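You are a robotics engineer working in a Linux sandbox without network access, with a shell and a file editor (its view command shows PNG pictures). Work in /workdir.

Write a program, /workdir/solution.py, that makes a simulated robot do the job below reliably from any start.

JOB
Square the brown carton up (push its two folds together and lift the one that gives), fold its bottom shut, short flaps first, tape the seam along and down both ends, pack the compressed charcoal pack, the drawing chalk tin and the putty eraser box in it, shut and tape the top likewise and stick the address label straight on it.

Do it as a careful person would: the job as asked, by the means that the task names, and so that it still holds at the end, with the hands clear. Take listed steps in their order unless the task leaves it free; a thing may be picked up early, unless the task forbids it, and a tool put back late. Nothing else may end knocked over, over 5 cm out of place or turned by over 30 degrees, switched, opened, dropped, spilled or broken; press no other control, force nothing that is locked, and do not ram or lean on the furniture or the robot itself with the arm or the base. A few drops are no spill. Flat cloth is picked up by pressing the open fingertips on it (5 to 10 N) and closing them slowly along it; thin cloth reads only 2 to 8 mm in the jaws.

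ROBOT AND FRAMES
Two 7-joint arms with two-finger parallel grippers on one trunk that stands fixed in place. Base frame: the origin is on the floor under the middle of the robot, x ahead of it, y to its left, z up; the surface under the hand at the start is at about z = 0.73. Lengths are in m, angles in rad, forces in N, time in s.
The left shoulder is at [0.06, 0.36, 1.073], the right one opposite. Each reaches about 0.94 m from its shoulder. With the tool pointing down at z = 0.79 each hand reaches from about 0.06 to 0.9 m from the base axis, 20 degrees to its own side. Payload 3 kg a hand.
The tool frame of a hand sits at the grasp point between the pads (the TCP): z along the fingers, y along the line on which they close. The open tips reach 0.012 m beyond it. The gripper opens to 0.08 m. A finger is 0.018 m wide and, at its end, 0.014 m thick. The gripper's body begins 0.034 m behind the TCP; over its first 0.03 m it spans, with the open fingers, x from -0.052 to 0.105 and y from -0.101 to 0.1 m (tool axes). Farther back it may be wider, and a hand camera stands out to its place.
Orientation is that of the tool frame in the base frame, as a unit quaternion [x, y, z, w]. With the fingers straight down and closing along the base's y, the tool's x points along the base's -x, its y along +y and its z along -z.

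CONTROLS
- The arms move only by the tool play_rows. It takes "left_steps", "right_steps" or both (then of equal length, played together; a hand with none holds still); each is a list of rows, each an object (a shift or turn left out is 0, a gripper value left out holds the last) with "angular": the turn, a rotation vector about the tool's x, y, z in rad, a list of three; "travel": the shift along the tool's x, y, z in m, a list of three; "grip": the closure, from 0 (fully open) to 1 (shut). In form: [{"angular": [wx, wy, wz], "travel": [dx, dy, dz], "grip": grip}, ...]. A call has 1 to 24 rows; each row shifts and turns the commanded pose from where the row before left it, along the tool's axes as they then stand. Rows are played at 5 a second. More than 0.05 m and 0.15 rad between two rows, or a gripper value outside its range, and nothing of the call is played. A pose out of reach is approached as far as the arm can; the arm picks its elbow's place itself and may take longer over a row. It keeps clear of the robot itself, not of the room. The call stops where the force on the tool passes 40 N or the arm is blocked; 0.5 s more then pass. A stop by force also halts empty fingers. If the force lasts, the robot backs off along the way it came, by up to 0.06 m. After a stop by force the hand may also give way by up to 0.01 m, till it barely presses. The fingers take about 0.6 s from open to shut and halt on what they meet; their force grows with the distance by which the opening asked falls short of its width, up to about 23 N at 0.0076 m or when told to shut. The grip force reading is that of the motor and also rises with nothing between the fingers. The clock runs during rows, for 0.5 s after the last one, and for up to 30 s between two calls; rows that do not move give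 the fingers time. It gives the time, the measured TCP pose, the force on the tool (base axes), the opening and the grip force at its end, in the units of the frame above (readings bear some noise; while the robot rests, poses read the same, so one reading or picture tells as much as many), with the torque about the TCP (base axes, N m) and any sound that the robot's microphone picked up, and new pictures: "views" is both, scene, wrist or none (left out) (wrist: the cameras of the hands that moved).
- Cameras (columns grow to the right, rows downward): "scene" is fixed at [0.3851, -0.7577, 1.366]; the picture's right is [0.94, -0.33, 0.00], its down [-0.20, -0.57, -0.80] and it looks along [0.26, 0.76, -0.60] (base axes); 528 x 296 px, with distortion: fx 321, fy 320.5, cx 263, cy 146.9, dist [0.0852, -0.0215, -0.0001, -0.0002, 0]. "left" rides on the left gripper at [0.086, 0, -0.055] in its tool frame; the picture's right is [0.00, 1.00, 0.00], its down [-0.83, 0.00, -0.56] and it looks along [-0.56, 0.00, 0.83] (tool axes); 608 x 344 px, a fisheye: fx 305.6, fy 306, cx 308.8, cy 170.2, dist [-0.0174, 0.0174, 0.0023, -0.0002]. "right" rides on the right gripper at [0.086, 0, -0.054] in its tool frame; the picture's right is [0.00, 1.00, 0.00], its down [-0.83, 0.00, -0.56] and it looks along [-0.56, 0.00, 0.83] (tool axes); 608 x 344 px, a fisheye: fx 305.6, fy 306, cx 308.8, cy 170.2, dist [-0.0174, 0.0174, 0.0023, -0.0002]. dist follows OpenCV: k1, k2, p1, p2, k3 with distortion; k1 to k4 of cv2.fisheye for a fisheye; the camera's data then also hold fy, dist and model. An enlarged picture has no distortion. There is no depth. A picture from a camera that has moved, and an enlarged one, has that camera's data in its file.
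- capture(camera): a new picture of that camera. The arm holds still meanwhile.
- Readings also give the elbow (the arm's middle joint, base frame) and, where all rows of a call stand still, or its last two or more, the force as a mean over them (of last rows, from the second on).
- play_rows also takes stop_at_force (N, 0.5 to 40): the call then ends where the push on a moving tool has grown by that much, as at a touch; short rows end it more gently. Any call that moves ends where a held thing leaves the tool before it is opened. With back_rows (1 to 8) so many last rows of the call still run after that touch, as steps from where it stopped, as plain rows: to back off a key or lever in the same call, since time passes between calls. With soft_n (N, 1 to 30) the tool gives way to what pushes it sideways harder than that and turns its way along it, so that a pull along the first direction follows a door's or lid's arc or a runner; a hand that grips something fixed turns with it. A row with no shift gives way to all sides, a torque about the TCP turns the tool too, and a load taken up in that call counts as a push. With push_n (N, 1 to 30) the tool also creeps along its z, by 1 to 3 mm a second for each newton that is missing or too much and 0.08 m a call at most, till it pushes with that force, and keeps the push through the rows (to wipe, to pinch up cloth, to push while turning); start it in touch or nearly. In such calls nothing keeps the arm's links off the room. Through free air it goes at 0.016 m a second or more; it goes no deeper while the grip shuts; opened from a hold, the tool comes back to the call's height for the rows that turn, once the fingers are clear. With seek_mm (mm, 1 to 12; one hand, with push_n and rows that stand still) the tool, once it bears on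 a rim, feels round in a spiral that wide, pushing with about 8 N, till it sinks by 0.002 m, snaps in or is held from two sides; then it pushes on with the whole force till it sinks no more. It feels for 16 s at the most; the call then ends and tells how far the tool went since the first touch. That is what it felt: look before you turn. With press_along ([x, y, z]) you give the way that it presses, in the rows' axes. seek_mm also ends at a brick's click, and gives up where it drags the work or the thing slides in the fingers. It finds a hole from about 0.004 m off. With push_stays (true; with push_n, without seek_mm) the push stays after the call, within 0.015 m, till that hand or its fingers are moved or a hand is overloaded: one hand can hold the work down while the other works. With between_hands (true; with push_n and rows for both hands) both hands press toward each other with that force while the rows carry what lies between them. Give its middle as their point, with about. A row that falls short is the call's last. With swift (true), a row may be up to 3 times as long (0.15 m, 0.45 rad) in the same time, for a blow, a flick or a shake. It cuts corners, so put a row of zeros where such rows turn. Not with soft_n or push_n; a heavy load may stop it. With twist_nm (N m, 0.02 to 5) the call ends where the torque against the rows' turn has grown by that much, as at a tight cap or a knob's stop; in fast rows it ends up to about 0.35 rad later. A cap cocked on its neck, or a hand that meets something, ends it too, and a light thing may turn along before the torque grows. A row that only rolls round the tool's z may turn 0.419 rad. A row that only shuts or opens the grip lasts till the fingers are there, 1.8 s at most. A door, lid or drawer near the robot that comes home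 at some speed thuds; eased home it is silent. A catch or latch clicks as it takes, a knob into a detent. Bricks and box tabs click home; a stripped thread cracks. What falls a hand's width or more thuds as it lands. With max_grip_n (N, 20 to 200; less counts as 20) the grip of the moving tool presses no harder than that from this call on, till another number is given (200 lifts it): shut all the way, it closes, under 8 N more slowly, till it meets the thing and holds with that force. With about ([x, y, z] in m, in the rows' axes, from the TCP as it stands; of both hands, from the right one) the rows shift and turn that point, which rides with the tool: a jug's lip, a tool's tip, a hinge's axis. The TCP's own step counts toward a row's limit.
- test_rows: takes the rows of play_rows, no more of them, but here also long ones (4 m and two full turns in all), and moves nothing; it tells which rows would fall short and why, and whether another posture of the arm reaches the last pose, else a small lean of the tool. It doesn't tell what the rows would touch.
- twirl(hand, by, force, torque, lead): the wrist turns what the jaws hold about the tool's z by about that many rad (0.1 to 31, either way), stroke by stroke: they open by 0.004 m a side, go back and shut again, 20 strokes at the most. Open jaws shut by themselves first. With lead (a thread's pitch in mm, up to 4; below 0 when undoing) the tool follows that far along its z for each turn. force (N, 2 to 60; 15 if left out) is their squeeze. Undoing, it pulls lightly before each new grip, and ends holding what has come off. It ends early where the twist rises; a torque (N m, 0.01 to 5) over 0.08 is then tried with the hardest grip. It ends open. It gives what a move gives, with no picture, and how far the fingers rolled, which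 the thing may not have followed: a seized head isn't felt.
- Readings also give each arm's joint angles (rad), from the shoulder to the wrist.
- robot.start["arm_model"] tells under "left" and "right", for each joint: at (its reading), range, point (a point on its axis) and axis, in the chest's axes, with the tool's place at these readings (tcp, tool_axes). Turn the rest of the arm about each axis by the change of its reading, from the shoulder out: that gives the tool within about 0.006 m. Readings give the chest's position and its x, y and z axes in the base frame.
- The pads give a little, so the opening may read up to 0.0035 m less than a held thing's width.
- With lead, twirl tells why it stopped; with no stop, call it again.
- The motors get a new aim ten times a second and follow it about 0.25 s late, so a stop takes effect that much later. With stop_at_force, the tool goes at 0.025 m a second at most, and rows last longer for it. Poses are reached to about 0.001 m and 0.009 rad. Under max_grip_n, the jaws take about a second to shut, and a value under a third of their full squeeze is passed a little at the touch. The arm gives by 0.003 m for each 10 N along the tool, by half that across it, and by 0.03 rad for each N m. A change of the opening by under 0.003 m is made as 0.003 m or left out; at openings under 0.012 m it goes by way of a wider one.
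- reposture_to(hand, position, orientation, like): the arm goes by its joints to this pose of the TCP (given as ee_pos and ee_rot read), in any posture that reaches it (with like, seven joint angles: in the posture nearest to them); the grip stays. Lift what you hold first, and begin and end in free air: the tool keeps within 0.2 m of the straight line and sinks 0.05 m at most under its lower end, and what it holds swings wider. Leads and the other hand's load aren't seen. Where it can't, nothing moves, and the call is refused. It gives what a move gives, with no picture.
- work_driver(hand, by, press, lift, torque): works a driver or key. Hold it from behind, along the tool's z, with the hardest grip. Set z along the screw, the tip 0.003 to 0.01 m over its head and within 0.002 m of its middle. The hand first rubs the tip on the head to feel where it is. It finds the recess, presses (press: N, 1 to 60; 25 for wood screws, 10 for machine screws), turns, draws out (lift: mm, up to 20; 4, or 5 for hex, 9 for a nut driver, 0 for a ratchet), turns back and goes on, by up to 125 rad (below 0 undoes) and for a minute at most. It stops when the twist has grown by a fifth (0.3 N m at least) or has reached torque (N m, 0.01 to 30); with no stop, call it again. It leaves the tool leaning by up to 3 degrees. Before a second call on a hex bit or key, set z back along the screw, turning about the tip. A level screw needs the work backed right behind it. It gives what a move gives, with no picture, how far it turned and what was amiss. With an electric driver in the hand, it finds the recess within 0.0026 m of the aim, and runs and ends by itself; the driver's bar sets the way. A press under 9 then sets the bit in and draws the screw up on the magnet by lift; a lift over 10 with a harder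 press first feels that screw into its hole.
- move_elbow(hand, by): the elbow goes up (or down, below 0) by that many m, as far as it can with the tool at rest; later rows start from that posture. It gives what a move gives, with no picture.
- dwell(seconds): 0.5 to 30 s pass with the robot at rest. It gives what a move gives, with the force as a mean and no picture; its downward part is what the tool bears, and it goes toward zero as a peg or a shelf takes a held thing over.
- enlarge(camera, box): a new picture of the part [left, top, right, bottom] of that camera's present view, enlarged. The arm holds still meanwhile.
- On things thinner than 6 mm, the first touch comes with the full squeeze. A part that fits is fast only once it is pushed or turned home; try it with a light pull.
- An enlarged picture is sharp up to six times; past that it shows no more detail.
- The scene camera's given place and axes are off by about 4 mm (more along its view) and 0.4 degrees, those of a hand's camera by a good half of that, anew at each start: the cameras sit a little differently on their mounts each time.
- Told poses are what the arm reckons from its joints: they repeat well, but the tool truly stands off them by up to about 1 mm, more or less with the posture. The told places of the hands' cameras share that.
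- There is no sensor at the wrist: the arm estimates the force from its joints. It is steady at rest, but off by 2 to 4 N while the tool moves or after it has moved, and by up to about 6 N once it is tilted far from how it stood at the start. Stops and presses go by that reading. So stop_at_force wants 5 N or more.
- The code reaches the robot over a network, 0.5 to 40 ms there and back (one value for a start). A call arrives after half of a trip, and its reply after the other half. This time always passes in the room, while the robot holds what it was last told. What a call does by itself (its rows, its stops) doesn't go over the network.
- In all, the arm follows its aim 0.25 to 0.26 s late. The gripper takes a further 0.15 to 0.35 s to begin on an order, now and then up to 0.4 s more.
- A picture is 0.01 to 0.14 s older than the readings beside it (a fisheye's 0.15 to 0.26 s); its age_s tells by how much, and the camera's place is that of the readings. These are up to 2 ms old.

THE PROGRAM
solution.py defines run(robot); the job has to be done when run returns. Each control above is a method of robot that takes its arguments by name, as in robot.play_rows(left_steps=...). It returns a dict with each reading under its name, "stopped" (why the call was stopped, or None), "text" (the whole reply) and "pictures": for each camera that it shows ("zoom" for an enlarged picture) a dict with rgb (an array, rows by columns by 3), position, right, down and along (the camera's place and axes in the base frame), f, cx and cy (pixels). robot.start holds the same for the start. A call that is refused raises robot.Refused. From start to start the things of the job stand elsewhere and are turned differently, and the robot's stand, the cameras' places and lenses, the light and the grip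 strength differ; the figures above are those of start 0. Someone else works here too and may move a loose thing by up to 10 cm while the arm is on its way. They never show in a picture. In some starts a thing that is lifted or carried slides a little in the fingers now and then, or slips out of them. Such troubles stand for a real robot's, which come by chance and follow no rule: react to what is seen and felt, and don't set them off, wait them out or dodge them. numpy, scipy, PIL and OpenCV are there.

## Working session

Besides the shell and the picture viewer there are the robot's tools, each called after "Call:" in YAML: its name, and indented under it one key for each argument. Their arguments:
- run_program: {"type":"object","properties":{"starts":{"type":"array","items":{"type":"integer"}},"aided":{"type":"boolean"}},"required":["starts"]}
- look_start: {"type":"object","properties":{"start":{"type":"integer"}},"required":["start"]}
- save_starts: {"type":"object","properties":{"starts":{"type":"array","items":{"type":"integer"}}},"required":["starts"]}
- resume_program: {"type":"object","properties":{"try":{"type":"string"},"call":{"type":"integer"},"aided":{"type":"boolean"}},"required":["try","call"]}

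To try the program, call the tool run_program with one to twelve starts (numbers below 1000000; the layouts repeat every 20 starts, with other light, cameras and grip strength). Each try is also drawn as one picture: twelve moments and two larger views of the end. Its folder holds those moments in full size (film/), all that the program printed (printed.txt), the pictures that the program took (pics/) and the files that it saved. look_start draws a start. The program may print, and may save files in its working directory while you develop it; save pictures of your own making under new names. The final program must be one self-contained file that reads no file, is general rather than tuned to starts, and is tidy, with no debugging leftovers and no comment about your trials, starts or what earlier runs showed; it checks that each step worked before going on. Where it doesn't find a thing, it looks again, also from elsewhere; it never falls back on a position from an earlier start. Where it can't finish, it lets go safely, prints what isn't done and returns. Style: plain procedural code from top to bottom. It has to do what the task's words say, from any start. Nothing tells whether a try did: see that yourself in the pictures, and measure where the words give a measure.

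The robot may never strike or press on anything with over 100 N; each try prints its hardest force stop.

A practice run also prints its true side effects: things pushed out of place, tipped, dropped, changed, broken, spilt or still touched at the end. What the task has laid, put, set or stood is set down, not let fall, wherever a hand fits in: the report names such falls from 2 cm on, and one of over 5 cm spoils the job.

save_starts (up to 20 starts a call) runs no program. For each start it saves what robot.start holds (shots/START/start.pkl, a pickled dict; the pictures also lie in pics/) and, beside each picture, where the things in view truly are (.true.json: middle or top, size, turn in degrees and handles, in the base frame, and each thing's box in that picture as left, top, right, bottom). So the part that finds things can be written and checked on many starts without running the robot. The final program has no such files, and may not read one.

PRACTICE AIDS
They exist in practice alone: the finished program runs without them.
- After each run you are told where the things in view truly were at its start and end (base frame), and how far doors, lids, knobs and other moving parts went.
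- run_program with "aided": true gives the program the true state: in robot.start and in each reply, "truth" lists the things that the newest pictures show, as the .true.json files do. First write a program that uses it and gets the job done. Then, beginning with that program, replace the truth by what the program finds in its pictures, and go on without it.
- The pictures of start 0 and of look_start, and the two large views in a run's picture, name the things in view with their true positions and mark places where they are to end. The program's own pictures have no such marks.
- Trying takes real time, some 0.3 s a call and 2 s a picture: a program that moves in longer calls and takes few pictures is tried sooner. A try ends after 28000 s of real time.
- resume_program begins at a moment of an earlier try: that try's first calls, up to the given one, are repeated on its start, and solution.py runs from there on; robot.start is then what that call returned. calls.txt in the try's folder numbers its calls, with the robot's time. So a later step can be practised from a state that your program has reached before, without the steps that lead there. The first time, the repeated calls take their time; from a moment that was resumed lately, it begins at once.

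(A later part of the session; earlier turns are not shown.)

```bash
cd /workdir && sed -n 1,420p src/e_steps.py
```

```text
# ---------------------------------------------------------------- making room

def survey():
    """Finds the flat carton and the free part of the table, and learns how the hands' cameras sit."""
    travel({LEFT: shift(0.38, -0.08, 1.12) @ DOWN, RIGHT: shift(0.38, -0.55, 1.12) @ DOWN})
    overview = pictures(HANDS)
    flat = search(overview, "brown", flat_shape, (0.62, -0.2, -90), 0.25, range(-90, 90, 10), 0.02)
    flat, match = fit(overview, "brown", flat_shape, flat, (0.03, 0.03, 10))
    STATE["carton"] = flat
    flat = find_flat()
    views = overview + STATE["views"] + look_at((*flat[:2], TABLE), HANDS, 105, 0.45, 46)
    numbers, match = fit(views, "brown", flat_shape, flat, (0.03, 0.03, 10), mounts=True)
    expect(match > LIKELY, "the pictures of the flat carton do not agree")
    STATE["mount"] = {hand: mount_error(error) for hand, error in zip(HANDS, numbers[3:].reshape(2, 6))}
    plan_places(overview, numbers[:3])


def find_flat():
    """The flat carton, turned so that x leads past the slot in its upper layer to the fold that lifts."""
    _, (x, y, yaw) = find_carton(0, (flat_shape, (), ()))
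    slot = np.array([[(along, side * across, 0.01) for along in np.arange(-0.038, -0.022, 0.001)]
                     for across in np.arange(0.06, 0.115, 0.005) for side in (-1, 1)])
    depth = []
    for end in (0, 180):
        light = np.concatenate([sample(view, "light", apply(placed(x, y, TABLE, yaw + end), slot)) for view in STATE["views"]])
        depth.append(np.nanmean(np.ptp(light, axis=1)))
    if depth[1] > depth[0]:
        STATE["carton"], _ = fit(STATE["views"], "brown", flat_shape, (x, y, wrap(yaw + 180)), (0.03, 0.03, 10))
    return STATE["carton"]


def plan_places(overview, flat):
    """Sets the places for each part of the work by the table's edges and the things on its left."""
    xs, ys = np.arange(0.3, 0.9, 0.005), np.arange(-1.1, 0.3, 0.005)
    grid = np.stack(np.meshgrid(xs, ys, TABLE, indexing="ij"), axis=-1)[:, :, 0]
    left, right = (sample(view, "green", grid) for view in overview)
    patch = np.ones((5, 5), np.uint8)
    green = cv2.morphologyEx((np.fmax(left, right) > 0.5).astype(np.uint8), cv2.MORPH_OPEN, patch)
    expect(green.sum() > 2000, "the table is not seen")
    front = np.percentile(xs[green.argmax(axis=0)][green.any(axis=0)], 20)
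    near = (xs > front + 0.02) & (xs < max(0.74, front + 0.25))
    right_edge = np.median(ys[green[near].argmax(axis=1)])

    on_flat = (np.abs(apply(np.linalg.inv(placed(flat[0], flat[1], 0, flat[2])), grid)[..., :2])
               < (FLAT_HALF + 0.008, ON_FLAPS + 0.008)).all(axis=-1)
    taken = cv2.morphologyEx(((left < 0.5) & ~on_flat & (ys > flat[1])).astype(np.uint8), cv2.MORPH_OPEN, patch)
    limit = min(ys[taken[near].any(axis=0)], default=ys[-1])

    STATE["place"] = {"flat": (max(0.62, front + 0.155), min(limit, 0.1) - 0.138 - FLAT_HALF, -90),
                      "folding": (max(0.59, front + 0.09), min(-0.16, limit - 0.155), ASKEW),
                      "taping": (max(0.62, front + 0.125), min(-0.17, limit - 0.215), 0),
                      "packing": (max(0.56, front + 0.08), min(-0.17, limit - 0.22), 0),
                      "turned": (max(0.56, front + 0.145), min(-0.22, limit - 0.29), 0),
                      "aside": (front + 0.225, max(right_edge + 0.113, min(-0.665, limit - 0.735)), 0)}
    STATE["tape gun"] = search(overview[1:], "red", gun_shape, (front + 0.2, -0.5, 0), 0.25, range(-180, 180, 15), 0.01)
    STATE["address label"] = (front + 0.28, limit + 0.12, 0)
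    STATE.update({name: (front + 0.12, limit + 0.11, 90) for name in GOODS})


def gun_grasp(x, y, yaw):
    return gun_frame(x, y, yaw) @ GUN_GRIP


def handle_in_view():
    """How large the held tape gun's handle looks, which changes where it slides in the jaws."""
    return np.sum(colour_map(pictures([RIGHT])[0], "red") > 0.5)


def take_gun():
    found = hover_over(RIGHT, "tape gun", "red", gun_shape, lambda *gun: raised(gun_grasp(*gun), 0.17), 0.056)
    STATE["place"].setdefault("gun's own", found)
    grasp = gun_grasp(*found)
    move(RIGHT, raised(grasp, 0.055))
    expect(not move(RIGHT, grasp, touch=12), "the hand met something over the tape gun's handle")
    expect(seize(RIGHT, "tape gun", 0.017, 0.027), "the tape gun's handle is not in the jaws")
    STATE["gun grip"], STATE["seated"] = GUN_GRIP, handle_in_view()
    move(RIGHT, raised(grasp, 0.025), speed=0.08)


def lay_gun(place):
    grasp = gun_grasp(*STATE["place"][place])
    travel({RIGHT: raised(grasp, 0.025)}, 0)
    move(RIGHT, raised(grasp, -0.001), touch=10)
    release(RIGHT, 0.056)
    STATE["tape gun"] = STATE["place"][place]
    move(RIGHT, raised(grasp, 0.17))


def gun_aside():
    rest(LEFT)
    take_gun()
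    lay_gun("aside")


def lay_out_flat():
    """Slides the flat carton under two fingertips to where both its folds can be reached."""
    goal = STATE["place"]["flat"]
    for _ in range(6):
        x, y, yaw = find_flat()
        swing = np.clip(wrap(goal[2] - yaw), -90, 90)
        if np.hypot(x - goal[0], y - goal[1]) < 0.015 and abs(swing) < 6:
            return

        def press(x, y, heading):
            return fingertip((x, y, TABLE + 0.0045), turn(Z, heading))

        start, inner = press(x, y, -swing / 2), min(x, goal[0])
        travel({LEFT: REST[LEFT], RIGHT: raised(start, 0.03)}, gap=JAWS)
        move(RIGHT, start, speed=0.03)
        radius = 0.0004 * abs(swing)      # card that is kept sliding turns more easily
        circle = [press(inner + radius * (cos(360 * share) - 1), goal[1] + radius * sin(360 * share), swing * (share - 0.5))
                  for share in np.linspace(0, 1, 9)]
        move(RIGHT, *circle, press(*goal[:2], swing / 2), speed=0.08, spin=25)
        move(RIGHT, raised(aim(RIGHT), 0.03), speed=0.08)
        STATE["carton"] = (*goal[:2], yaw + swing)
    raise Trouble("the flat carton does not slide into place")


# ---------------------------------------------------------------- making up the carton

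def squeeze_force(frame):
    return (force(RIGHT) - force(LEFT)) @ frame[:3, 0] / 2


def break_folds_open(near, lean):
    """Pushes the two folds together and lifts the far one. Tells whether it gave."""
    def flat_pose(hand, squeeze, lift=0.0):
        if hand == LEFT:
            return near @ near_fold_stop(2, squeeze)
        point = (2 * FLAT_HALF - squeeze, 0, CARD + 2 * HALF_WIDTH * sin(2) + lift)
        return near @ fingertip(point, turn(Y, lean) @ turn(Z, 90), 0, -FOLD_GAP / 2)

    def rising_pose(hand, corner, squeeze):
        return near @ fold_hold(hand, corner, squeeze, lean=lean)

    travel({hand: raised(flat_pose(hand, -0.011), 0.025) for hand in HANDS}, gap=FOLD_GAP)
    expect(not both(flat_pose, [(-0.011,)], touch=12), "a hand met something beside the flat carton")
    idle = squeeze_force(near)
    both(flat_pose, [(0.003,), (0.003, 0.018)], speed=0.025)
    for squeeze in np.arange(0.005, 0.022, 0.002):
        both(flat_pose, [(squeeze, 0.018)], speed=0.025)
        if squeeze_force(near) - idle > 22:
            break
    both(rising_pose, [(14, squeeze), (20, squeeze / 2), (26, 0.001)], speed=0.05)
    if squeeze_force(near) - idle < 10:
        return True
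    both(flat_pose, [(0.005, 0.03), (0.003,), (-0.011,)], speed=0.05)
    return False


def take_by_folds():
    """Gets the opening carton between the hands. Gives the frame of its near fold, and the angle between its walls."""
    if STATE["opened"]:
        _, (x, y, yaw, corner) = find_carton(0.05, *[(lying_shape, (corner,), (20,)) for corner in (35, 85, 60, 5)])
        if corner > 12:
            near = placed(x, y, TABLE, yaw) @ shift(-HALF_LENGTH)
            travel({hand: raised(near @ fold_hold(hand, corner, -0.008), 0.03) for hand in HANDS}, gap=FOLD_GAP)
            both(lambda hand, squeeze: near @ fold_hold(hand, corner, squeeze), [(-0.008,), (0,)], speed=0.04)
            return near, min(corner, 85)
    lay_out_flat()
    x, y, yaw = STATE["carton"]
    near = placed(x, y, TABLE, yaw) @ shift(-FLAT_HALF)
    STATE["opened"] = True
    expect(any(break_folds_open(near, lean) for lean in (25, 20, 30)), "neither fold of the flat carton gives")
    return near, 26


def square_up():
    """Opens the flat carton into a tube, and bends it past square so that it springs back to square."""
    near, first = take_by_folds()

    def pose(hand, corner, press=0.0):
        slid = near @ shift(0.0008 * max(0, min(corner, 90) - max(40, first)))
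        return slid @ fold_hold(hand, corner, press=press)

    both(pose, [(corner,) for corner in (33, 40, 50, 55, 60, 70, 80, 90) if corner > first], speed=0.075)
    move(RIGHT, pose(RIGHT, 90, 0.003), speed=0.015)
    move(LEFT, *[near @ shift(-back, 0, up) @ np.linalg.inv(near) @ aim(LEFT) for back, up in ((0.012, 0.005), (0.02, 0.04), (0.06, 0.1), (0.2, 0.25))])
    move(RIGHT, *[pose(RIGHT, corner, 0.003) for corner in range(95, 136, 5)], speed=0.05)
    call("dwell", seconds=8)
    move(RIGHT, *[pose(RIGHT, corner, 0.0025) for corner in range(130, 89, -5)], speed=0.05)
    move(RIGHT, pose(RIGHT, 90, -0.008), speed=0.01)
    STATE["carton"] = (*apply(near, (HALF_LENGTH + 0.055, 0, 0))[:2], yaw_of(near))
    _, (*_, corner) = find_carton(0.08, (lying_shape, (90,), (20,)))
    expect(abs(corner - 90) < 12, "the carton does not stay square")


def stand_up():
    """Takes the lying tube by its upper flap and stands it on end, its bottom flaps up."""
    shape, (x, y, yaw, corner, *_) = find_carton(0.08, (lying_shape, (90,), (20,)), box_form())
    if shape is not lying_shape:
        return
    goal = STATE["place"]["folding"]
    start = lying_frame(x, y, yaw, corner) @ shift(HALF_WIDTH * cos(corner)) @ flap_pinch(1, 0)
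    end = placed(goal[0], goal[1], TABLE + ON_FLAPS, ASKEW) @ flap_pinch(1, 0)
    rest(RIGHT)
    travel({LEFT: start @ shift(z=-0.05)}, gap=0.056)
    move(LEFT, start, speed=0.1)
    pinch_flap(LEFT)

    between = np.array([min(goal[0], 0.58), goal[1] + 0.03])
    path = []
    for pitch, share, room in ((15, 0, 0.003), (30, 0, 0.008), (45, 0, 0.01), (60, 0, 0.01),
                               (75, 0.1, 0.012), (90, 0.4, 0.015), (90, 1, 0.015)):
        height = TABLE + room + ON_FLAPS * sin(pitch) + (HALF_WIDTH + CARD) * cos(pitch)
        pose = placed(0, 0, height, yaw + share * (ASKEW - yaw)) @ turn(X, 90 - pitch) @ flap_pinch(1, 0)
        pose[:2, 3] = start[:2, 3] + (between - start[:2, 3]) * pitch / 90 + (end[:2, 3] - between) * share
        path.append(pose)
    move(LEFT, *path, speed=0.1, spin=28)
    move(LEFT, end, speed=0.025)
    release_flap(LEFT)
    STATE["carton"] = goal
    find_box()


def pinch_flap(hand):
    expect(seize(hand, "carton", 0.0015, 0.006), "the flap is not in the jaws")


def release_flap(hand):
    release(hand, 0.04)
    move(hand, aim(hand) @ shift(z=-0.05))


def box_frame(x, y, yaw):
    return placed(x, y, TABLE + (ON_BOTTOM if STATE["upright"] else ON_FLAPS), yaw)


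def box_form():
    return upright_shape if STATE["upright"] else standing_shape, (90, *STATE["flaps"]), (4, 10, 10, 10, 10)


def find_box():
    """The frame of the carton as it stands. Notes how far its upper flaps are folded in."""
    _, numbers = find_carton(0.07 if STATE["upright"] else 0.14, box_form())
    STATE["flaps"] = tuple(numbers[4:])
    return box_frame(*numbers[:3])


def carton_is_at(place, distance, angle):
    x, y, yaw = np.subtract(STATE["carton"], STATE["place"][place])
    return np.hypot(x, y) < distance and abs(yaw) < angle


def carry(place):
    """Takes the standing carton by its right flap to a place."""
    find_box()
    if carton_is_at(place, 0.012, 5):
        return
    start, goal = np.array(STATE["carton"]), np.array(STATE["place"][place])
    grasp = flap_pinch(-1, -STATE["flaps"][1])
    lift = 0 if STATE["packed"] else 0.004
    travel({LEFT: REST[LEFT], RIGHT: box_frame(*start) @ grasp @ shift(z=-0.05)}, gap=0.048)
    move(RIGHT, box_frame(*start) @ grasp, speed=0.1)
    pinch_flap(RIGHT)
    move(RIGHT, *[raised(box_frame(*spot), lift) @ grasp for spot in np.linspace(start, goal, 5)],
         box_frame(*goal) @ grasp, speed=0.075, spin=23)
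    release_flap(RIGHT)
    STATE["carton"] = goal
    find_box()
    expect(carton_is_at(place, 0.03, 12), "the carton did not follow the hand")


def fold_short_flaps():
    """Both hands bend the short flaps well past level, so that they spring back to level."""
    carry("folding")
    box = box_frame(*STATE["carton"])

    def pose(hand, angle):
        return box @ short_flap_push(hand, angle)

    travel({hand: raised(pose(hand, -25), 0.05) for hand in HANDS}, TABLE + 0.33, JAWS)
    both(pose, [(angle,) for angle in (-25, *range(0, 111, 10))], speed=0.05)
    for gap in (JAWS, 0.066, 0.052, 0.038, 0.0235):
        play({hand: [box @ short_flap_pinch(hand)] for hand in HANDS}, speed=0.05, gap=gap)
    call("dwell", seconds=8)
    for gap in (0.04, 0.06, JAWS):
        play({hand: [aim(hand)] for hand in HANDS}, gap=gap)
    both(pose, [(angle,) for angle in range(110, 59, -10)], speed=0.1)
    STATE["flaps"] = (*STATE["flaps"][:2], 88, 88)
    find_box()
    expect(min(STATE["flaps"][2:]) > 70, "a short flap does not stay down")


def fold_long_flaps():
    carry("taping")
    box = box_frame(*STATE["carton"])
    first = min(STATE["flaps"][:2]) - 22

    def pose(hand, angle):
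        return box @ long_flap_push(hand, angle, np.interp(angle, (0, 90), (0.06, 0.05)))

    travel({hand: box @ long_flap_push(hand, first, 0.11) for hand in HANDS}, gap=0.072)
    both(pose, [(angle,) for angle in np.linspace(first, 94, 11)], speed=0.05)
    call("dwell", seconds=8)
    both(pose, [(angle,) for angle in (75, 60, 45, 30)], speed=0.1)
    STATE["flaps"] = (53, 53, 88, 88)
    find_box()
    expect(min(STATE["flaps"][:2]) > 40, "a long flap does not stay down")


def slide_carton(goal):
    """Draws the carton along under two fingertips on its shut flaps."""
    start = box_frame(*STATE["carton"])
    travel({LEFT: start @ seam_hold(0.06, 0), RIGHT: REST[RIGHT]}, gap=0.064)
    move(LEFT, start @ seam_hold(-0.007, 0), box_frame(*goal) @ seam_hold(-0.007, 0), box_frame(*goal) @ seam_hold(0.06, 0),
         speed=0.04, spin=15)
    STATE["carton"] = goal
    find_box()


def clearing():
    return np.add(STATE["place"]["aside"][:2], (0, 0.08))


def slide_gun(x, y, yaw):
    """Slides the lying tape gun under two fingertips to the free part of the table, and swings its handle round."""
    def press(x, y, heading, height=-0.006):
        return placed(x, y, TABLE + 2 * ROLL_HEIGHT + height, heading) @ fingertip(0 * Z, turn(Y, -lean_to_reach(x, y)), FINGER_HALF)

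    swing = np.clip(-yaw, -90, 90)
    travel({RIGHT: press(x, y, 0, 0.03)}, gap=0.05)
    move(RIGHT, press(x, y, 0), speed=0.03)
    move(RIGHT, press(x, clearing()[1], 0), press(*clearing(), 0), press(*clearing(), swing), press(*clearing(), swing, 0.04),
         speed=0.08, spin=25)
    STATE["tape gun"] = (*clearing(), yaw + swing)


def turn_gun_over(x, y, yaw, tilt, pitch):
    """Turns a fallen tape gun from its wrong side up on to its roll, or from its roll down on to its right side."""
    standing, facing = abs(sin(tilt)) > 0.7, abs(yaw) < 110
    frame = gun_frame(x, y, yaw, tilt)
    point = frame[:3, 3] + (ROLL_RADIUS - TIP) * Z if standing else apply(frame, HANDLE - 0.03 * X)
    upright = placed(*point, yaw if facing else yaw + 180) @ DOWN
    grasp = shift(*point) @ turn(Y, -lean_to_reach(*point[:2])) @ shift(*-point) @ upright
    travel({RIGHT: grasp @ shift(z=-0.06)}, gap=JAWS)
    expect(not move(RIGHT, grasp, touch=12), "the hand met something over the fallen tape gun")
    expect(seize(RIGHT, "tape gun", 0.015, 0.07), "the fallen tape gun is not in the jaws")

    tip = 52 if standing else 80
    yaw = -30 if facing else -80
    end = gun_frame(*clearing(), yaw, tilt + tip) @ np.linalg.inv(frame) @ upright
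    end = raised(end, max(0, TABLE + 0.105 * sin(tip) - 0.034 * cos(tip) - end[2, 3]))
    move(RIGHT, raised(grasp, 0.03), within_reach(RIGHT, shift(0, clearing()[1] - y, 0.03) @ grasp), speed=0.1)
    travel({RIGHT: raised(end, 0.02)}, TABLE + 0.13)
    move(RIGHT, end, touch=10)
    release(RIGHT, JAWS)
    STATE["tape gun"] = (*clearing(), yaw + pitch)
    move(RIGHT, aim(RIGHT) @ shift(z=-0.07), speed=0.04)


def ready_gun():
    """Leaves the tape gun on its side, with its handle toward the robot and room round it."""
    for _ in range(8):
        rest(LEFT)
        x, y, yaw, tilt, pitch = find_gun()
        grips = apply(gun_frame(x, y, yaw, tilt, pitch), [0 * Z, HANDLE])
        away = np.add(STATE["place"]["packing"], (0, 0.1, 0))
        if grips[:, 1].max() > STATE["carton"][1] - HALF_WIDTH - 0.125 and STATE["carton"][1] < away[1] - 0.03:
            slide_carton(away)
        elif abs(sin(tilt)) < 0.7 and (abs(wrap(yaw)) > 75 or lean_to_reach(*grips[1, :2]) > 0):
            slide_gun(x, y, wrap(yaw))
        elif cos(tilt) < 0.7:
            turn_gun_over(x, y, wrap(yaw), tilt, pitch)
        else:
            return
    raise Trouble("the tape gun cannot be set right")


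def looks_taped(views, box, points, least):
    """Tells whether some points on the carton's middle line look by that much more like tape than the card beside them."""
    gains = []
    for view in views:
        middle, left, right = sample(view, "tape", apply(box, [np.add(points, (0, aside, 0)) for aside in (0, 0.05, -0.05)]))
        gains.append(middle - (left + right) / 2)
    print("GAINS", np.round(np.fmax.reduce(gains), 2)[::2])  # dbg
    return np.mean(np.fmax.reduce(gains) > least) > 0.85


def gun_pose(along, height, lean, aside=0.0):
    return box_frame(*STATE["carton"]) @ shift(y=-aside) @ roller_at(along, height, lean) @ STATE["gun grip"]


def roll(*spots, **options):
    move(RIGHT, *[gun_pose(*spot) for spot in spots], **options)
    expect(reading(RIGHT, "opening") < 0.0245, "the tape gun has twisted in the jaws")


def press_on_wall(end, height, lean):
    """Brings the roller against an end wall till it presses, or as hard as the jaws can. Tells where it is aimed then."""
    idle = reading(RIGHT, "moment")[1]
    lever = (roller_at(0, 0, lean) @ shift(*HANDLE))[2, 3] - LID
    for along in end * np.arange(0.118, 0.111, -0.002):
        roll(*[(along, height, lean)] * 2, speed=0.03)
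        print("PRESS", round(along, 3), round(end * (idle - reading(RIGHT, "moment")[1]) / lever, 1), reading(RIGHT, "opening"), reading(RIGHT, "grasp_force"))  # dbg
        if end * (idle - reading(RIGHT, "moment")[1]) / lever > 5:
            break
    return along


def press_on_lid(along):
    """Lowers the roller till it presses. That tells where along its handle the gun is held."""
    idle = force(RIGHT)[2]
    for height in np.arange(0.012, -0.003, -0.0015):
        roll(*[(along, height, 0)] * 2)
        if force(RIGHT)[2] - idle > 6:
            STATE["gun grip"] = shift(0.009 - height) @ STATE["gun grip"]
            return
    raise Trouble("the roller does not meet the carton")


def cut_tape(along, height):
    """Tilts the gun back till its blade parts the tape."""
    STATE["heard"] = ""
    for lean in (46, 41, 37, 33, 29):
        roll((along - 0.005, height, lean), spin=15)
        if "snap" in STATE["heard"]:
            break
    roll((-0.14, height, lean), (-0.17, -0.03, 30), (-0.17, 0.06, 30), speed=0.1)
```

```bash
cd /workdir && sed -n 421,820p src/e_steps.py; cat src/z_dbg.py; cat mk.py; cat dv.py; cat lg
```

```text
def run_gun(gun_place):
    """The left hand holds the flaps down while the right one runs the gun up the far wall, along and down the near one."""
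    box = box_frame(*STATE["carton"])
    beside = gun_grasp(box[0, 3] + 0.075, box[1, 3] - 0.27, 0)
    low = -TOP_TAPE_END if STATE["upright"] else -BOTTOM_TAPE_END
    travel({LEFT: box @ seam_hold(0.06)}, gap=0.064)
    move(LEFT, box @ seam_hold(-0.007), speed=0.05)
    take_gun()
    move(RIGHT, raised(beside, 0.025))
    move(RIGHT, raised(beside, 0.11), gun_pose(0.09, -0.03, 0, 0.22), speed=0.1)
    roll((0.145, -0.03, 0, 0.15), (0.145, -0.03, 11), *[(0.135, low, 11)] * 2)
    expect(abs(handle_in_view() - STATE["seated"]) < 0.12 * STATE["seated"], "the tape gun has slid in the jaws", Slip)
    STATE["heard"] = ""
    wall = press_on_wall(1, low, 11)
    wall -= 0.007 * (wall < 0.115)      # weak jaws press hardest while they keep yielding
    roll((wall, 0.003, 11), (wall, 0.015, 8), (0.103, 0.015, 0), (0.103, 0.015, 0), speed=0.04, spin=20)
    expect("rip" in STATE["heard"], "the tape did not take on the carton's far end")
    press_on_lid(0.103)
    roll((0.06, 0.009, 0), speed=0.04)

    move(LEFT, box @ seam_hold(0.007), speed=0.02)
    move(LEFT, box @ shift(-0.02) @ seam_hold(0.06), box @ side_hold(0.06), box @ side_hold(0.02))
    move(LEFT, box @ side_hold(-0.009), speed=0.03)
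    roll((0, 0.009, 0), (-0.06, 0.007, 25), (-0.106, 0.004, 62), (-0.121, 0.004, 62), (-0.128, -0.001, 68),
         *[(-0.129, -0.009, 74)] * 2, speed=0.05, spin=23)
    wall = press_on_wall(-1, -0.009, 74)
    roll((wall, low, 74), speed=0.04)
    cut_tape(wall, low)
    STATE["flaps"] = (90, 90, 90, 90)
    move(LEFT, box @ side_hold(0.015), speed=0.05)
    move(LEFT, box @ side_hold(0.11))
    move(RIGHT, gun_pose(-0.17, 0.06, 30, 0.2), raised(beside, 0.15), raised(beside, 0.025), speed=0.12)
    lay_gun(gun_place)


def seam_is_taped():
    box = find_box()
    seam = [(along, 0, LID) for along in np.arange(-0.1, 0.101, 0.01)]
    near, far = ([(end * (HALF_LENGTH + CARD), 0, LID - down) for down in np.arange(0.012, 0.036, 0.003)] for end in (-1, 1))
    return (min(STATE["flaps"][:2]) > 68 and all(looks_taped(STATE["views"], box, part, 0.22) for part in (seam, near))
            and looks_taped(look_at(apply(box, far[-1]), [RIGHT], 110, 0.27, 35), box, far, 0.07))


def tape_seam(gun_place):
    if seam_is_taped():
        return
    ready_gun()
    if not carton_is_at("taping", 0.025, 12):
        slide_carton(STATE["place"]["taping"])
    run_gun(gun_place)
    expect(seam_is_taped(), "the tape does not cover the seam and both ends")


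def gun_back():
    for _ in range(3):
        ready_gun()
        distance, angle = apart(gun_frame(*STATE["tape gun"]), gun_frame(*STATE["place"]["gun's own"]))
        if distance < 0.02 and angle < 12:
            return
        take_gun()
        lay_gun("gun's own")
    raise Trouble("the tape gun does not come to lie in its place")


def turn_over():
    """Both hands squeeze the long walls between their fingertips and roll the carton onto its taped bottom."""
    start = np.array(STATE["carton"])
    goal = np.array([*STATE["place"]["turned"][:2], start[2]])
    high = 0.112
    low = ON_FLAPS + LID - high

    def pose(hand, height, gap, roll, lean):
        x, y, yaw = start + (goal - start) * roll / 180
        return placed(x, y, TABLE + height, yaw) @ wall_press(hand, gap, roll, lean)

    travel({hand: pose(hand, 0.26, 0.05, 0, 45) for hand in HANDS}, gap=0.068)
    both(pose, [(high + 0.075, 0.015, 0, 15), (high, 0.01, 0, 12)])
    both(pose, [(high, -0.005, 0, 12)], speed=0.03)
    both(pose, [(0.13, -0.005, 0, 12), (0.18, -0.005, 0, 0)], speed=0.075, spin=23)
    both(pose, [(0.18, -0.005, roll, 0) for roll in range(15, 181, 15)], spin=28)
    both(pose, [(0.14, -0.005, 180, -12), (low + 0.01, -0.005, 180, -12)], speed=0.1, spin=23)
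    both(pose, [(low - 0.001, -0.005, 180, -12), (low, 0.01, 180, -12)], speed=0.02)
    both(pose, [(low + 0.02, 0.04, 180, -22), (0.25, 0.08, 180, -22)])
    STATE.update(carton=goal, flaps=(0, 0, 0, 0), upright=True)
    find_box()


def spread_long_flaps():
    """Bends the long flaps outward, so that a hand fits between them."""
    carry("packing")
    box = box_frame(*STATE["carton"])

    def pose(hand, outward, reach=0.06):
        return box @ long_flap_spread(hand, outward, reach)

    travel({hand: raised(pose(hand, -18), 0.05) for hand in HANDS}, gap=0.072)
    both(pose, [(-18, 0.066)], speed=0.1)
    both(pose, [(outward,) for outward in (0, 15, 30, 45, 60, 75, 85)], speed=0.075)
    call("dwell", seconds=6)
    both(pose, [(outward,) for outward in (70, 55, 40, 25)], speed=0.1)
    STATE["flaps"] = (-49, -49, 0, 0)
    find_box()
    expect(max(STATE["flaps"][:2]) < -35, "a long flap does not stay open")


# ---------------------------------------------------------------- packing and labelling

def find_label():
    find_small(LEFT, "address label", "white", sheet_shape(*LABEL_SIZE, LABEL_TOP))


def goods_frame(name):
    x, y, yaw = STATE[name]
    return placed(x, y, STATE["foot"].get(name, LABEL_TOP), wrap(yaw - 45, 180) + 45)


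def stack_top():
    return TABLE + CARD + sum(GOODS[name][1][2] for name in STATE["packed"])


def find_dropped(name):
    """Finds out from two sides whether a thing has come to lie on the board, on the table or in the carton."""
    views = []
    for heading, distance, reach in ((0, 0.38, 0.2), (60, 0.38, 0.2), (-30, 0.45, 0.3), (90, 0.45, 0.3)):
        views = views[-1:] + look_at((*STATE[name][:2], TABLE + 0.03), [LEFT], heading, distance, 64)
        if len(views) > 1:
            fits = {foot: spot(views, GOODS[name][0], goods_shape(name, foot), STATE[name], (0.03, 0.03, 20),
                               reach, range(-90, 90, 15), 0.01) for foot in (BOARD, TABLE, stack_top())}
            foot = max(fits, key=lambda foot: fits[foot][1])
            if fits[foot][1] > LIKELY:
                STATE[name], STATE["foot"][name] = fits[foot][0], foot
                return
    raise Trouble(f"the {name} is not to be seen")


def way_clear(name, neighbours, margin):
    """The shortest shift of a thing, along its own axes, that leaves room for the fingers beside it."""
    length, width, _ = GOODS[name][1]
    needed = np.array([(x, side * (width / 2 + 0.024), 0) for x in (-0.012, 0.012) for side in (-1, 1)]
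                      + [(x, side * (width / 2 - margin), 0) for x in np.linspace(-length / 2, length / 2, 5) for side in (-1, 1)])
    shifts = sorted(((x / 400, y / 400, 0) for x in range(-24, 25) for y in range(-20, 21)), key=np.linalg.norm)
    for step in shifts:
        if not any((np.abs(apply(np.linalg.inv(frame) @ goods_frame(name), needed + step)[:, :2]) < half + margin).all(axis=1).any()
                   for frame, half in neighbours):
            return step
    raise Trouble(f"there is no room to take the {name}")


def neighbours_of(name, views):
    """The frames and half sizes of what stands round a thing. The label counts as larger: it is up where the fingers widen."""
    neighbours = [(goods_frame("address label"), np.divide(LABEL_SIZE, 2) + 0.013)]
    for other, (colour, size) in GOODS.items():
        if other != name and other not in STATE["packed"]:
            numbers, match = spot(views, colour, goods_shape(other, BOARD), STATE[other], (0.03, 0.03, 20), 0.13, range(-90, 90, 15), 0.01)
            if match > LIKELY:
                STATE[other] = numbers
                neighbours.append((goods_frame(other), np.divide(size[:2], 2)))
    STATE.setdefault("board", np.mean([STATE[other][0] for other in GOODS]))
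    return neighbours


def lettering(view, frame, name):
    """The print on top of a thing that is taken to be at a frame, less what stays the same along its length."""
    length, width, height = GOODS[name][1]
    grid = np.meshgrid(np.arange(0.004 - length / 2, length / 2 - 0.004, 0.0005),
                       np.arange(0.004 - width / 2, width / 2 - 0.004, 0.0005), height)
    light = sample(view, "light", apply(frame, np.stack(grid, axis=-1)[:, :, 0]))
    return np.nan_to_num(cv2.blur(light, (3, 5)) - cv2.blur(light, (21, 5)))


def is_centred(name, hold):
    """Tells whether a thing's middle is between the jaws, by matching its print with the last look from above."""
    before, view = lettering(STATE["views"][0], goods_frame(name), name), pictures([LEFT])[0]
    likeness = []
    for along in np.arange(-0.007, 0.0071, 0.0005):
        for aside in (-0.002, 0, 0.002):
            now = lettering(view, tool(LEFT) @ np.linalg.inv(hold) @ shift(along, aside), name)
            likeness.append(np.sum(before * now) / (np.linalg.norm(before[now != 0]) * np.linalg.norm(now[before != 0]) + 1e-9))
    print("LIKE", name, round(max(likeness), 2), np.argmax(likeness) // 3 / 2 - 7, np.argmax(likeness) % 3)  # dbg
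    return max(likeness) > 0.45


def take_goods(name, hold):
    """Picks a thing up and tells where. If a neighbour is too close to it, first slides it clear under the fingertips."""
    colour, (_, width, height) = GOODS[name]
    foot = STATE["foot"][name]

    def grasp_of(x, y, yaw):
        return shift(x, y, foot + 0.012) @ turn(Y, bank) @ placed(0, 0, -0.012, wrap(yaw - 45, 180) + 45) @ hold

    def on_top(step, clearance):
        return goods_frame(name) @ fingertip(np.add(step, (0, 0, height + clearance)), shift())

    for _ in range(4):
        neighbours = neighbours_of(name, find_small(LEFT, name, colour, goods_shape(name, foot)))
        bank = 3 * np.sign(STATE["board"] - STATE[name][0]) * (foot == BOARD)     # to clear the board's rim
        grasp = grasp_of(*hover_over(LEFT, name, colour, goods_shape(name, foot),
                                     lambda *item: raised(grasp_of(*item), 0.12), width + 0.016))
        if any(way_clear(name, neighbours, 0)):
            step = way_clear(name, neighbours, 0.003)
            move(LEFT, on_top(0 * Z, 0.025), gap=0.016)
            move(LEFT, on_top(0 * Z, 0.004), speed=0.04)
            move(LEFT, on_top(0 * Z, -0.0015), speed=0.007)
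            move(LEFT, on_top(step, -0.0015), on_top(step, 0.01), speed=0.015)
            continue
        move(LEFT, raised(grasp, 0.025))
        move(LEFT, grasp, touch=10)
        if tool(LEFT)[2, 3] < grasp[2, 3] + 0.004 and is_centred(name, hold) and seize(LEFT, name, width - 0.005, width + 0.005):
            move(LEFT, raised(grasp, 0.03), speed=0.075)
            return grasp
        set_jaws(LEFT, width + 0.016)
    raise Trouble(f"the {name} does not come into the jaws")


def pack(name):
    """Sets a thing on the stack in the carton's middle, where the short flaps swing past it."""
    colour, (_, width, height) = GOODS[name]
    hold = fingertip((0, 0, height - 0.011), turn(Y, 15 if len(STATE["packed"]) < 2 else 10))
    find_box()
    if name not in STATE["foot"]:
        find_dropped(name)
    rest(RIGHT)
    if not STATE["packed"]:
        find_label()
    grasp = take_goods(name, hold)

    x, y, yaw = STATE["carton"]
    inside = placed(x, y, stack_top(), yaw + 90) @ shift(0.003)
    travel({LEFT: raised(inside @ hold, TABLE + 0.2 - stack_top())}, TABLE + 0.22)
    if not is_centred(name, hold):
        travel({LEFT: raised(grasp, 0.04)}, TABLE + 0.22)
        move(LEFT, grasp, touch=8)
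        release(LEFT, width + 0.016)
        raise Slip(f"the {name} has slid in the jaws")
    move(LEFT, raised(inside @ hold, 0.08))
    move(LEFT, raised(inside @ hold, 0.02), speed=0.05)
    move(LEFT, raised(inside @ hold, -0.0005), touch=8)
    release(LEFT, width + 0.016)
    STATE[name] = (x, y, yaw + 90)
    del STATE["foot"][name]
    move(LEFT, raised(inside @ hold, 0.08), speed=0.075)
    travel({LEFT: raised(inside @ hold, 0.17)}, 0, JAWS)
    _, match = fit(pictures([LEFT]), colour, goods_shape(name, stack_top()), STATE[name], (0.03, 0.03, 20))
    expect(match > 0.3, f"the {name} is not seen in the carton")
    STATE["packed"].append(name)


def take_label():
    """Takes the label by the tab that overhangs its feeder. The lower pad lifts the tab along its arc, since it sticks."""
    name, shape, pitch, gap = "address label", sheet_shape(*LABEL_SIZE, LABEL_TOP), 48, 0.03

    def grasp_of(x, y, yaw):
        return label_hold(placed(x, y, LABEL_TOP + 0.001, wrap(yaw, 180)) @ shift(-LABEL_TAB / 2), pitch)

    def hover_of(*label):
        return raised(grasp_of(*label) @ shift(z=-0.07), 0.06)

    rest(RIGHT)
    find_label()
    grasp = grasp_of(*hover_over(LEFT, name, "white", shape, hover_of, JAWS))
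    back = -turn(Z, wrap(STATE[name][2], 180))[:3, 0]
    arc = [grasp @ shift(0, gap / 2 - LABEL_TAB * sin(angle), LABEL_TAB * (1 - cos(angle))) for angle in (pitch, 36, 24)]
    move(LEFT, shift(*0.035 * back) @ arc[0], gap=gap)
    move(LEFT, *arc, speed=0.02)
    move(LEFT, grasp, gap=0.012)
    expect(set_jaws(LEFT, 0) < 0.003, "the jaws met something at the label")
    move(LEFT, shift(*0.01 * back + 0.03 * Z) @ grasp, speed=0.04)
    move(LEFT, *[shift(*0.04 * back + 0.12 * Z) @ grasp] * 2, speed=0.1)
    _, match = fit(pictures([LEFT]), "white", shape, STATE[name], (0.03, 0.03, 20))
    expect(match < LIKELY, "the label has stayed on its feeder")


def label_place():
    return box_frame(*STATE["carton"]) @ shift(0, HALF_WIDTH / 2, LID)


def check_label():
    find_box()
    top = label_place()
    shape = sheet_shape(*LABEL_SIZE, top[2, 3])
    (_, _, yaw), match = spot(STATE["views"], "white", shape, (*top[:2, 3], yaw_of(top)), (0.03, 0.03, 20))
    expect(match > LIKELY and abs(wrap(yaw - yaw_of(top), 180)) < 8, "the label is not straight on the carton")


def lay_label():
    """Lays the label on the left flap. The right hand holds it there while the left one draws its pad off the glue."""
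    top = label_place()

    def lay(slope, pitch):
        return label_hold(top @ shift(0.05 - 2 * LABEL_TAB * cos(slope), 0, 2 * LABEL_TAB * sin(slope) - 0.002), pitch)

    def pin(height, aside=0.0):
        return top @ shift(y=-aside) @ label_pin(height)

    travel({RIGHT: pin(0.06, 0.12)}, gap=JAWS)
    travel({LEFT: raised(lay(50, 42), 0.015)}, TABLE + 0.24, 0)
    move(LEFT, lay(50, 42), lay(35, 48), lay(20, 53), lay(10, 55), lay(0, 55), speed=0.04, spin=14)
    move(RIGHT, pin(0.015), speed=0.1)
    move(RIGHT, pin(-0.0055), touch=12)
    set_jaws(LEFT, 0.016)
    move(LEFT, shift(*top[:3, :3] @ (-0.036, 0, 0.006)) @ aim(LEFT), speed=0.02)
    move(LEFT, shift(*top[:3, :3] @ (-0.02, 0, 0.08)) @ aim(LEFT))
    move(RIGHT, pin(0.02), pin(0.06, 0.12), speed=0.1)
    check_label()


def press_label():
    def press(along, height):
        return label_place() @ fingertip((along, 0, height), turn(X, -10))

    travel({LEFT: press(LABEL_TAB, 0.02), RIGHT: REST[RIGHT]}, gap=0)
    for along in (LABEL_TAB, 0, -LABEL_TAB):
        move(LEFT, press(along, 0.015))
        move(LEFT, press(along, -0.005), touch=15)
        call("dwell", seconds=1)
        move(LEFT, press(along, 0.015), speed=0.04)
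    check_label()


# ---------------------------------------------------------------- the job

def let_go():
    """Sets down whatever a hand holds, and takes the hands clear."""
    if reading(LEFT, "elbow")[1] > 0.41:
        call("move_elbow", hand=LEFT, by=0.08)
    if STATE["held"][RIGHT] == "tape gun":
        above = raised(aim(RIGHT), 0.08)
        move(RIGHT, above, shift(y=min(0, STATE["carton"][1] - 0.22 - above[1, 3])) @ above, speed=0.08)
        lay_gun("aside")
    for hand in HANDS:
        if STATE["held"][hand]:
            move(hand, raised(aim(hand), -0.3), touch=6)
            STATE["foot"].pop(STATE["held"][hand], None)
            STATE[STATE["held"][hand]] = (*tool(hand)[:2, 3], STATE[STATE["held"][hand]][2])
            release(hand, JAWS)
    lifted = {hand: within_reach(hand, raised(tool(hand), 0.01)) for hand in HANDS}
    play({hand: [pose, within_reach(hand, pose @ shift(z=-0.03))] for hand, pose in lifted.items()}, speed=0.08)
    rest(*HANDS)


JOB = (("find the carton", survey),
       ("put the tape gun aside", gun_aside),
       ("lay the flat carton out", lambda: None),  # dbg
       ("square the carton up", square_up),
       ("stand the carton on end", stand_up),
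       ("fold the bottom's short flaps", fold_short_flaps),
       ("fold the bottom's long flaps", fold_long_flaps),
       ("tape the bottom", lambda: tape_seam("aside")),
       ("turn the carton over", turn_over),
       ("open the top", spread_long_flaps),
       *((f"pack the {name}", lambda name=name: pack(name)) for name in GOODS),
       ("fold the top's short flaps", fold_short_flaps),
       ("fold the top's long flaps", fold_long_flaps),
       ("tape the top", lambda: tape_seam("gun's own")),
       ("take the label", take_label),
       ("lay the label on the carton", lay_label),
       ("press the label on", press_label),
       ("put the tape gun back", gun_back),
       ("take the hands clear", lambda: rest(*HANDS)))


def begin(robot):
    STATE.update(robot=robot, readings=dict(robot.start), heard="", packed=[], green={}, held=dict.fromkeys(HANDS),
                 width={}, foot=dict.fromkeys(GOODS, BOARD), opened=False, upright=False, flaps=(0, 0, 0, 0),
                 mount={hand: np.eye(4) for hand in HANDS})
    STATE["aim"] = {hand: tool(hand) for hand in HANDS}
    STATE["arm model"] = robot.start["arm_model"]


def trouble_in(step):
    try:
        step()
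    except (Trouble, STATE["robot"].Refused) as trouble:
        print("Trouble:", trouble)
        return trouble
    return None


def attempt(step):
    """Tries a step till it works. Slips come by chance, so they count for less than other troubles."""
    patience = 12
    while patience > 0:
        trouble = trouble_in(step)
        if trouble is None:
            return True
        patience -= 1 if isinstance(trouble, Slip) else 3
        for _ in range(3):
            if not trouble_in(let_go):
                break
    return False


def run(robot):
    begin(robot)
    for index, (_, step) in enumerate(JOB):
        if not attempt(step):
            print("Not done:", "; ".join(name for name, _ in JOB[index:]))
            return
    print("The carton is packed, taped and labelled.")


# ================================================================ development only
import pickle, base64, time, traceback
np.set_printoptions(suppress=True, linewidth=170, precision=3)
import builtins
ARM_MODEL={'left': {'at': [0.12863, 0.07767, 0.09966, 2.02284, -0.00942, 1.04161, 0.23335], 'range': [[-2.86234, 2.86234], [-1.72788, 1.72788], [-2.86234, 2.86234], [0.10472, 3.03687], [-2.86234, 2.86234], [-0.57596, 3.12414], [-3.64774, 2.07694]], 'point': [[0.06, 0.36, 0.0], [0.06, 0.36, 0.0], [0.0843, 0.3569, 0.315], [0.1644, 0.3382, 0.3087], [0.5277, 0.2529, 0.186], [0.5277, 0.2529, 0.186], [0.6133, 0.2327, 0.079]], 'axis': [[0.0, 0.0, -1.0], [0.1283, 0.9917, 0.0], [-0.0769, 0.01, -0.997], [0.226, 0.9741, -0.0077], [-0.8399, 0.1989, 0.5049], [0.2307, 0.973, 0.0004], [-0.0001, -0.0004, 1.0]], 'slides': [False, False, False, False, False, False, False], 'tcp': [0.6133, 0.2327, -0.021], 'tool_axes': [[-1.0, -0.0006, -0.0001], [-0.0006, 1.0, 0.0004], [0.0001, 0.0004, -1.0]]}, 'right':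 {'at': [0.08063, 0.05061, 0.06475, 2.00311, -0.00401, 1.08786, 0.14643], 'range': [[-2.86234, 2.86234], [-1.72788, 1.72788], [-2.86234, 2.86234], [0.10472, 3.03687], [-2.86234, 2.86234], [-0.57596, 3.12414], [-3.64774, 2.07694]], 'point': [[0.06, -0.36, 0.0], [0.06, -0.36, 0.0], [0.0759, -0.3587, 0.3156], [0.1574, -0.3468, 0.3114], [0.5318, -0.2916, 0.2063], [0.5318, -0.2916, 0.2063], [0.6189, -0.2787, 0.0993]], 'axis': [[0.0, 0.0, 1.0], [-0.0805, 0.9968, 0.0], [0.0504, 0.0041, 0.9987], [-0.1449, 0.9894, 0.0033], [0.8762, 0.1298, -0.4642], [-0.1467, 0.9892, -0.0002], [0.0003, -0.0002, -1.0]], 'slides': [False, False, False, False, False, False, False], 'tcp': [0.6189, -0.2787, -0.0007], 'tool_axes': [[-1.0, -0.0008, -0.0003], [-0.0008, 1.0, -0.0002], [0.0003, -0.0002, -1.0]]}}
_dbgf = open('dbg.txt', 'w')
def print(*a):
    t = ' '.join(str(x) for x in a); _dbgf.write(t + '\n'); _dbgf.flush()
    if t.startswith(('Trouble', 'Not done', 'The carton is', 'Traceback', 'end #', '!')): builtins.print(('[%s #%d] ' % (DBG.get('step'), DBG['n']) + t)[:900 if t.startswith('Traceback') else 170])
DBG = {'n': FIRST_CALL, 'T': {}, 'fresh': {}, 'k': 0, 'log': []}
_call, _make_view, _fit, _attempt, _begin, _run, _spot, _plan, _play = call, make_view, fit, attempt, begin, run, spot, plan_places, play
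SHORT = {'brown': 'brown carton', 'red': 'red tape gun', 'gun': 'red tape gun', 'print': 'compressed charcoal pack', 'teal': 'drawing chalk tin', 'yellow': 'putty eraser box', 'white': 'address label'}
def note(r):
    tr = r.get('truth')
    if tr:
        tr = tr['things'] if isinstance(tr, dict) else tr
        DBG['fresh'] = {t['name']: t for t in tr}; DBG['T'].update(DBG['fresh'])
def call(control, **a):
    r = _call(control, **a); DBG['n'] += 1; note(r)
    extra = [l for l in r['text'].split('\n') if l and not l.startswith(('time', 'left_', 'right_', 'chest', 'left joints', 'right joints', 'truth'))]
    import sys
    f = sys._getframe(1); names = []
    while f and len(names) < 3:
        if f.f_code.co_name not in ('play', 'move', 'both', '<listcomp>', '<lambda>', 'attempt', 'trouble_in', 'run', '<genexpr>'): names.append('%s:%d' % (f.f_code.co_name, f.f_lineno))
        f = f.f_back
    DBG['log'].append('%d t%.0f %s %s | %s | %s | %s' % (DBG['n'], r.get('time', 0), control[:4], '<'.join(names[:2]), ' '.join('%s%s F%s o%.4f E%s' % (h[0].upper(), reading(h, 'ee_pos'), reading(h, 'contact_force'), reading(h, 'opening'), np.round(reading(h, 'elbow'), 2)) for h in HANDS if control == 'dwell' or h + '_steps' in a or a.get('hand') == h), angles(), ' '.join(extra)[:200]))
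    if extra and 'stop_at_force' not in a and control != 'capture': print('   #%d' % DBG['n'], names[0], ' '.join(extra)[:160])
    return r
def angles():
    T = DBG['fresh']; c = T.get('brown carton')
    s = ' '.join(''.join(w[0] for w in k.split()[2:]) + '=%.0f' % t['now'] for k, t in sorted(T.items()) if 'now' in t and abs(t['now']) > 1.5 and 'back wall' not in k and 'right wall' not in k)
    return s + (' c%s y%.0f t%.0f' % (c['centre'], c['yaw'], c['tilt']) if c else '')
def make_view(hand, picture, tool, opening):
    v = _make_view(hand, picture, tool, opening); DBG['k'] += 1; v['id'] = DBG['n']
    p = {k: x for k, x in picture.items() if k != 'rgb'}
    pickle.dump(dict(hand=hand, picture=p, tool=tool, opening=opening, truth=DBG['fresh'], mount=STATE['mount'], green=dict(STATE['green'])), open('view%03d.pkl' % DBG['n'], 'wb'))
    return v
def true_pose(colour, shape):
    T = DBG['fresh']; t = T.get(SHORT[colour])
    if not t: return None
    x, y, a = *t['centre'][:2], t['yaw']
    if colour in ('red', 'gun'): return x + 0.0355 * cos(a) - 0.0085 * sin(a), y + 0.0355 * sin(a) + 0.0085 * cos(a), a
    if colour == 'white': return x, y, a + 90
    if shape is flat_shape: return x + 0.08 * cos(a), y + 0.08 * sin(a), a
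    if shape in (standing_shape, upright_shape):
        b = T.get('brown carton back wall')
        return b and ((x + b['centre'][0]) / 2, (y + b['centre'][1]) / 2, a)
    return x, y, a
def fit(views, colour, shape, guess, spread, mounts=False):
    t0 = time.process_time(); n, q = _fit(views, colour, shape, guess, spread, mounts); t = true_pose(colour, shape)
    print('  fit %s %s %s q%.2f (%.3f %.3f %.1f)%s%s' % (views[0].get('id'), colour, getattr(shape, '__name__', '')[:4].strip('<lam') if colour != 'brown' else shape.__name__[:4], q, *n[:3], ' ' + str(np.round(n[3:]).astype(int)) if len(n) > 3 and not mounts else '',
          ' err %.1f %.1f %.1f' % ((n[0] - t[0]) * 1000, (n[1] - t[1]) * 1000, wrap(n[2] - t[2], 180)) if t else ''), angles().split(' c[')[0] if len(n) > 3 and t and not mounts else '')
    if mounts: print('  mounts', (n[3:].reshape(2, 6) * [1000, 1000, 1000, 1, 1, 1]).round(1).tolist())
    return n, q
def plan_places(*a):
    _plan(*a); print('  places', {k: tuple(round(float(x), 3) for x in v[:2]) for k, v in STATE['place'].items()})
def begin(robot):
    robot.start.setdefault('arm_model', ARM_MODEL)
    _begin(robot); note(robot.start)
    if RESUME: STATE.update(pickle.loads(base64.b64decode(RESUME)))
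    if RESUME and RESYNC: STATE['aim'] = {h: tool(h) for h in HANDS}
class Stop(Exception): pass
def attempt(step, *a, **k):
    index = DBG['step'] = DBG.get('step', -1) + 1
    if index is not None:
        if index < FIRST: return True
        if index > LAST: raise Stop()
        pickle.dump({k: v for k, v in STATE.items() if k not in ('robot', 'readings', 'views', 'heard')}, open('state_%02d_%d.pkl' % (index, DBG['n']), 'wb'))
        print('== %d %s  #%d t%.0f' % (index, JOB[index][0], DBG['n'], STATE['readings']['time']))
    return _attempt(step, *a, **k)
def run(robot):
    try: _run(robot)
    except Stop: pickle.dump({k: v for k, v in STATE.items() if k not in ('robot', 'readings', 'views', 'heard')}, open('state_%02d_%d.pkl' % (LAST + 1, DBG['n']), 'wb'))
    except Exception: print(traceback.format_exc())
    print('end #%d t%.0f cpu %.0f' % (DBG['n'], STATE['readings']['time'], time.process_time()))
    open('log.txt', 'w').write('\n'.join(DBG['log']) + '\n')
#!/usr/bin/env python3
# mk.py final | mk.py [last] | mk.py resume <try> <first> [last]
import sys,glob,base64
src=''.join(open(f'/workdir/src/{f}.py').read() for f in ('a_head','b_shapes','c_robot','d_vision','e_steps'))
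a=sys.argv[1:]
if a[:1]==['final']: src=''.join(l for l in src.splitlines(True) if not l.rstrip().endswith('# dbg'))
if a[:1]!=['final']:
    first,last,call,res=0,99,0,None
    if a[:1]==['resume']:
        first=int(a[2]); f=glob.glob(f'/workdir/runs/{a[1]}*/state_{first:02d}_*.pkl'); assert len(f)==1,f; f=f[0]
        call=int(f[:-4].split('_')[-1]); res=base64.b64encode(open(f,'rb').read()).decode(); last=int(a[3]) if a[3:] else 99
        print('resume',f.split('/')[-2],'call',call)
    elif a: last=int(a[0])
    src+=f'\n\nFIRST,LAST,FIRST_CALL,RESYNC,RESUME={first},{last},{call},False,{res!r}\n'+open('/workdir/src/z_dbg.py').read()
open('/workdir/solution.py','w').write(src); compile(src,'solution.py','exec')
import glob,pickle,sys,time
for f in ('a_head','b_shapes','c_robot','d_vision'): exec(open(f'/workdir/src/{f}.py').read())
np.set_printoptions(precision=4,suppress=True,linewidth=170)
def view(run,n,mount=None):
    d=glob.glob(f'/workdir/runs/{run}*')[0]; v=pickle.load(open(f'{d}/view{n:03d}.pkl','rb'))
    fs=sorted(glob.glob(f'{d}/pics/*_{v["hand"]}.json')); import json
    f=min(fs,key=lambda f:np.abs(np.array(json.load(open(f))['position'])-v['picture']['position']).sum()+1e-6*abs(int(f.split('/')[-1][:3])-n))
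    v['picture']['rgb']=cv2.imread(f[:-4]+'png')[:,:,::-1]
    STATE.update(mount=mount or v['mount'],green=dict(v['green']))
    w=make_view(v['hand'],v['picture'],v['tool'],v['opening']); w.update(rgb=v['picture']['rgb'],truth=v['truth'],tool=v['tool']); return w
def overlay(v,faces,z=1,crop=False,colour=None):
    im=np.ascontiguousarray(v['rgb'][:,:,::-1]) if colour is None else np.dstack([(np.nan_to_num(colour_map(v,colour),nan=0.4)*255).astype(np.uint8)]*3)
    im=cv2.resize(im,None,fx=z,fy=z,interpolation=cv2.INTER_CUBIC)
    e,s,o=outline(faces,v); P=(project(v,on_edges(faces,e,s))+0.5)*z-0.5
    for u in P: cv2.circle(im,tuple(int(round(a)) for a in u),1,(255,255,0),-1)
    if crop: a=np.maximum(P.min(0)-25,0).astype(int); b=(P.max(0)+25).astype(int); im=im[a[1]:b[1],a[0]:b[0]]
    return im
def sheet(ims,cols,f='/workdir/v/a.png'):
    rows=[]
    for i in range(0,len(ims),cols):
        h=max(m.shape[0] for m in ims[i:i+cols]); rows.append(np.hstack([np.pad(m,((0,h-m.shape[0]),(0,4),(0,0))) for m in ims[i:i+cols]]))
    w=max(r.shape[1] for r in rows); cv2.imwrite(f,np.vstack([np.pad(r,((0,4),(0,w-r.shape[1]),(0,0))) for r in rows]))
def load(s):
    import json,cam
    T={}
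    for f in sorted(glob.glob(f'/workdir/shots/{s}/pics/*.true.json')):
        t=json.load(open(f)); t=t['things'] if isinstance(t,dict) else t
        T.update({a['name']:a for a in t})
    st=cam.load(f'/workdir/shots/{s}/start.pkl'); STATE.update(mount={h:np.eye(4) for h in HANDS},green={}); V={}
    for h in HANDS:
        P=shift(*st[h+'_ee_pos']); P[:3,:3]=Rotation.from_quat(st[h+'_ee_rot']).as_matrix()
        V[h]=make_view(h,st['pictures'][h],P,st[h+'_opening']); V[h]['rgb']=st['pictures'][h]['rgb']
    return T,V
FULL={'charcoal pack':'compressed charcoal pack','chalk tin':'drawing chalk tin','eraser box':'putty eraser box'}
def rect(v,P):
    u=project(v,P).astype(np.float32); return cv2.remap(np.ascontiguousarray(v['rgb'][:,:,::-1]),u[...,0],u[...,1],cv2.INTER_CUBIC)
def wall(v,box,end):
    ys,zs=np.meshgrid(np.arange(0.06,-0.06,-0.0005),np.arange(0.005,-0.1,-0.0005))
    im=rect(v,apply(box,np.stack([0*ys+end*(HALF_LENGTH+CARD),ys,LID+zs],-1))); im=np.clip(im*(150/im.mean()),0,255).astype(np.uint8)
    for k in range(0,10): cv2.line(im,(0,10+20*k),(8,10+20*k),(255,255,255),1)
    return im
#!/bin/sh
# lg <try> <from> <to> [pattern]: compact log
awk -v a=$2 -v b=$3 '$1>=a && $1<=b' /workdir/runs/$1*/log.txt | grep -v ' capt ' | grep -E "${4:-.}" | sed 's/E\[[^]]*\]//g; s/<[a-z<][^|]*//; s/; the commanded pose.*//; s/, /,/g; s/  */ /g; s/ play / /; s/stops so far: [0-9]*//' | cut -c1-250
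```

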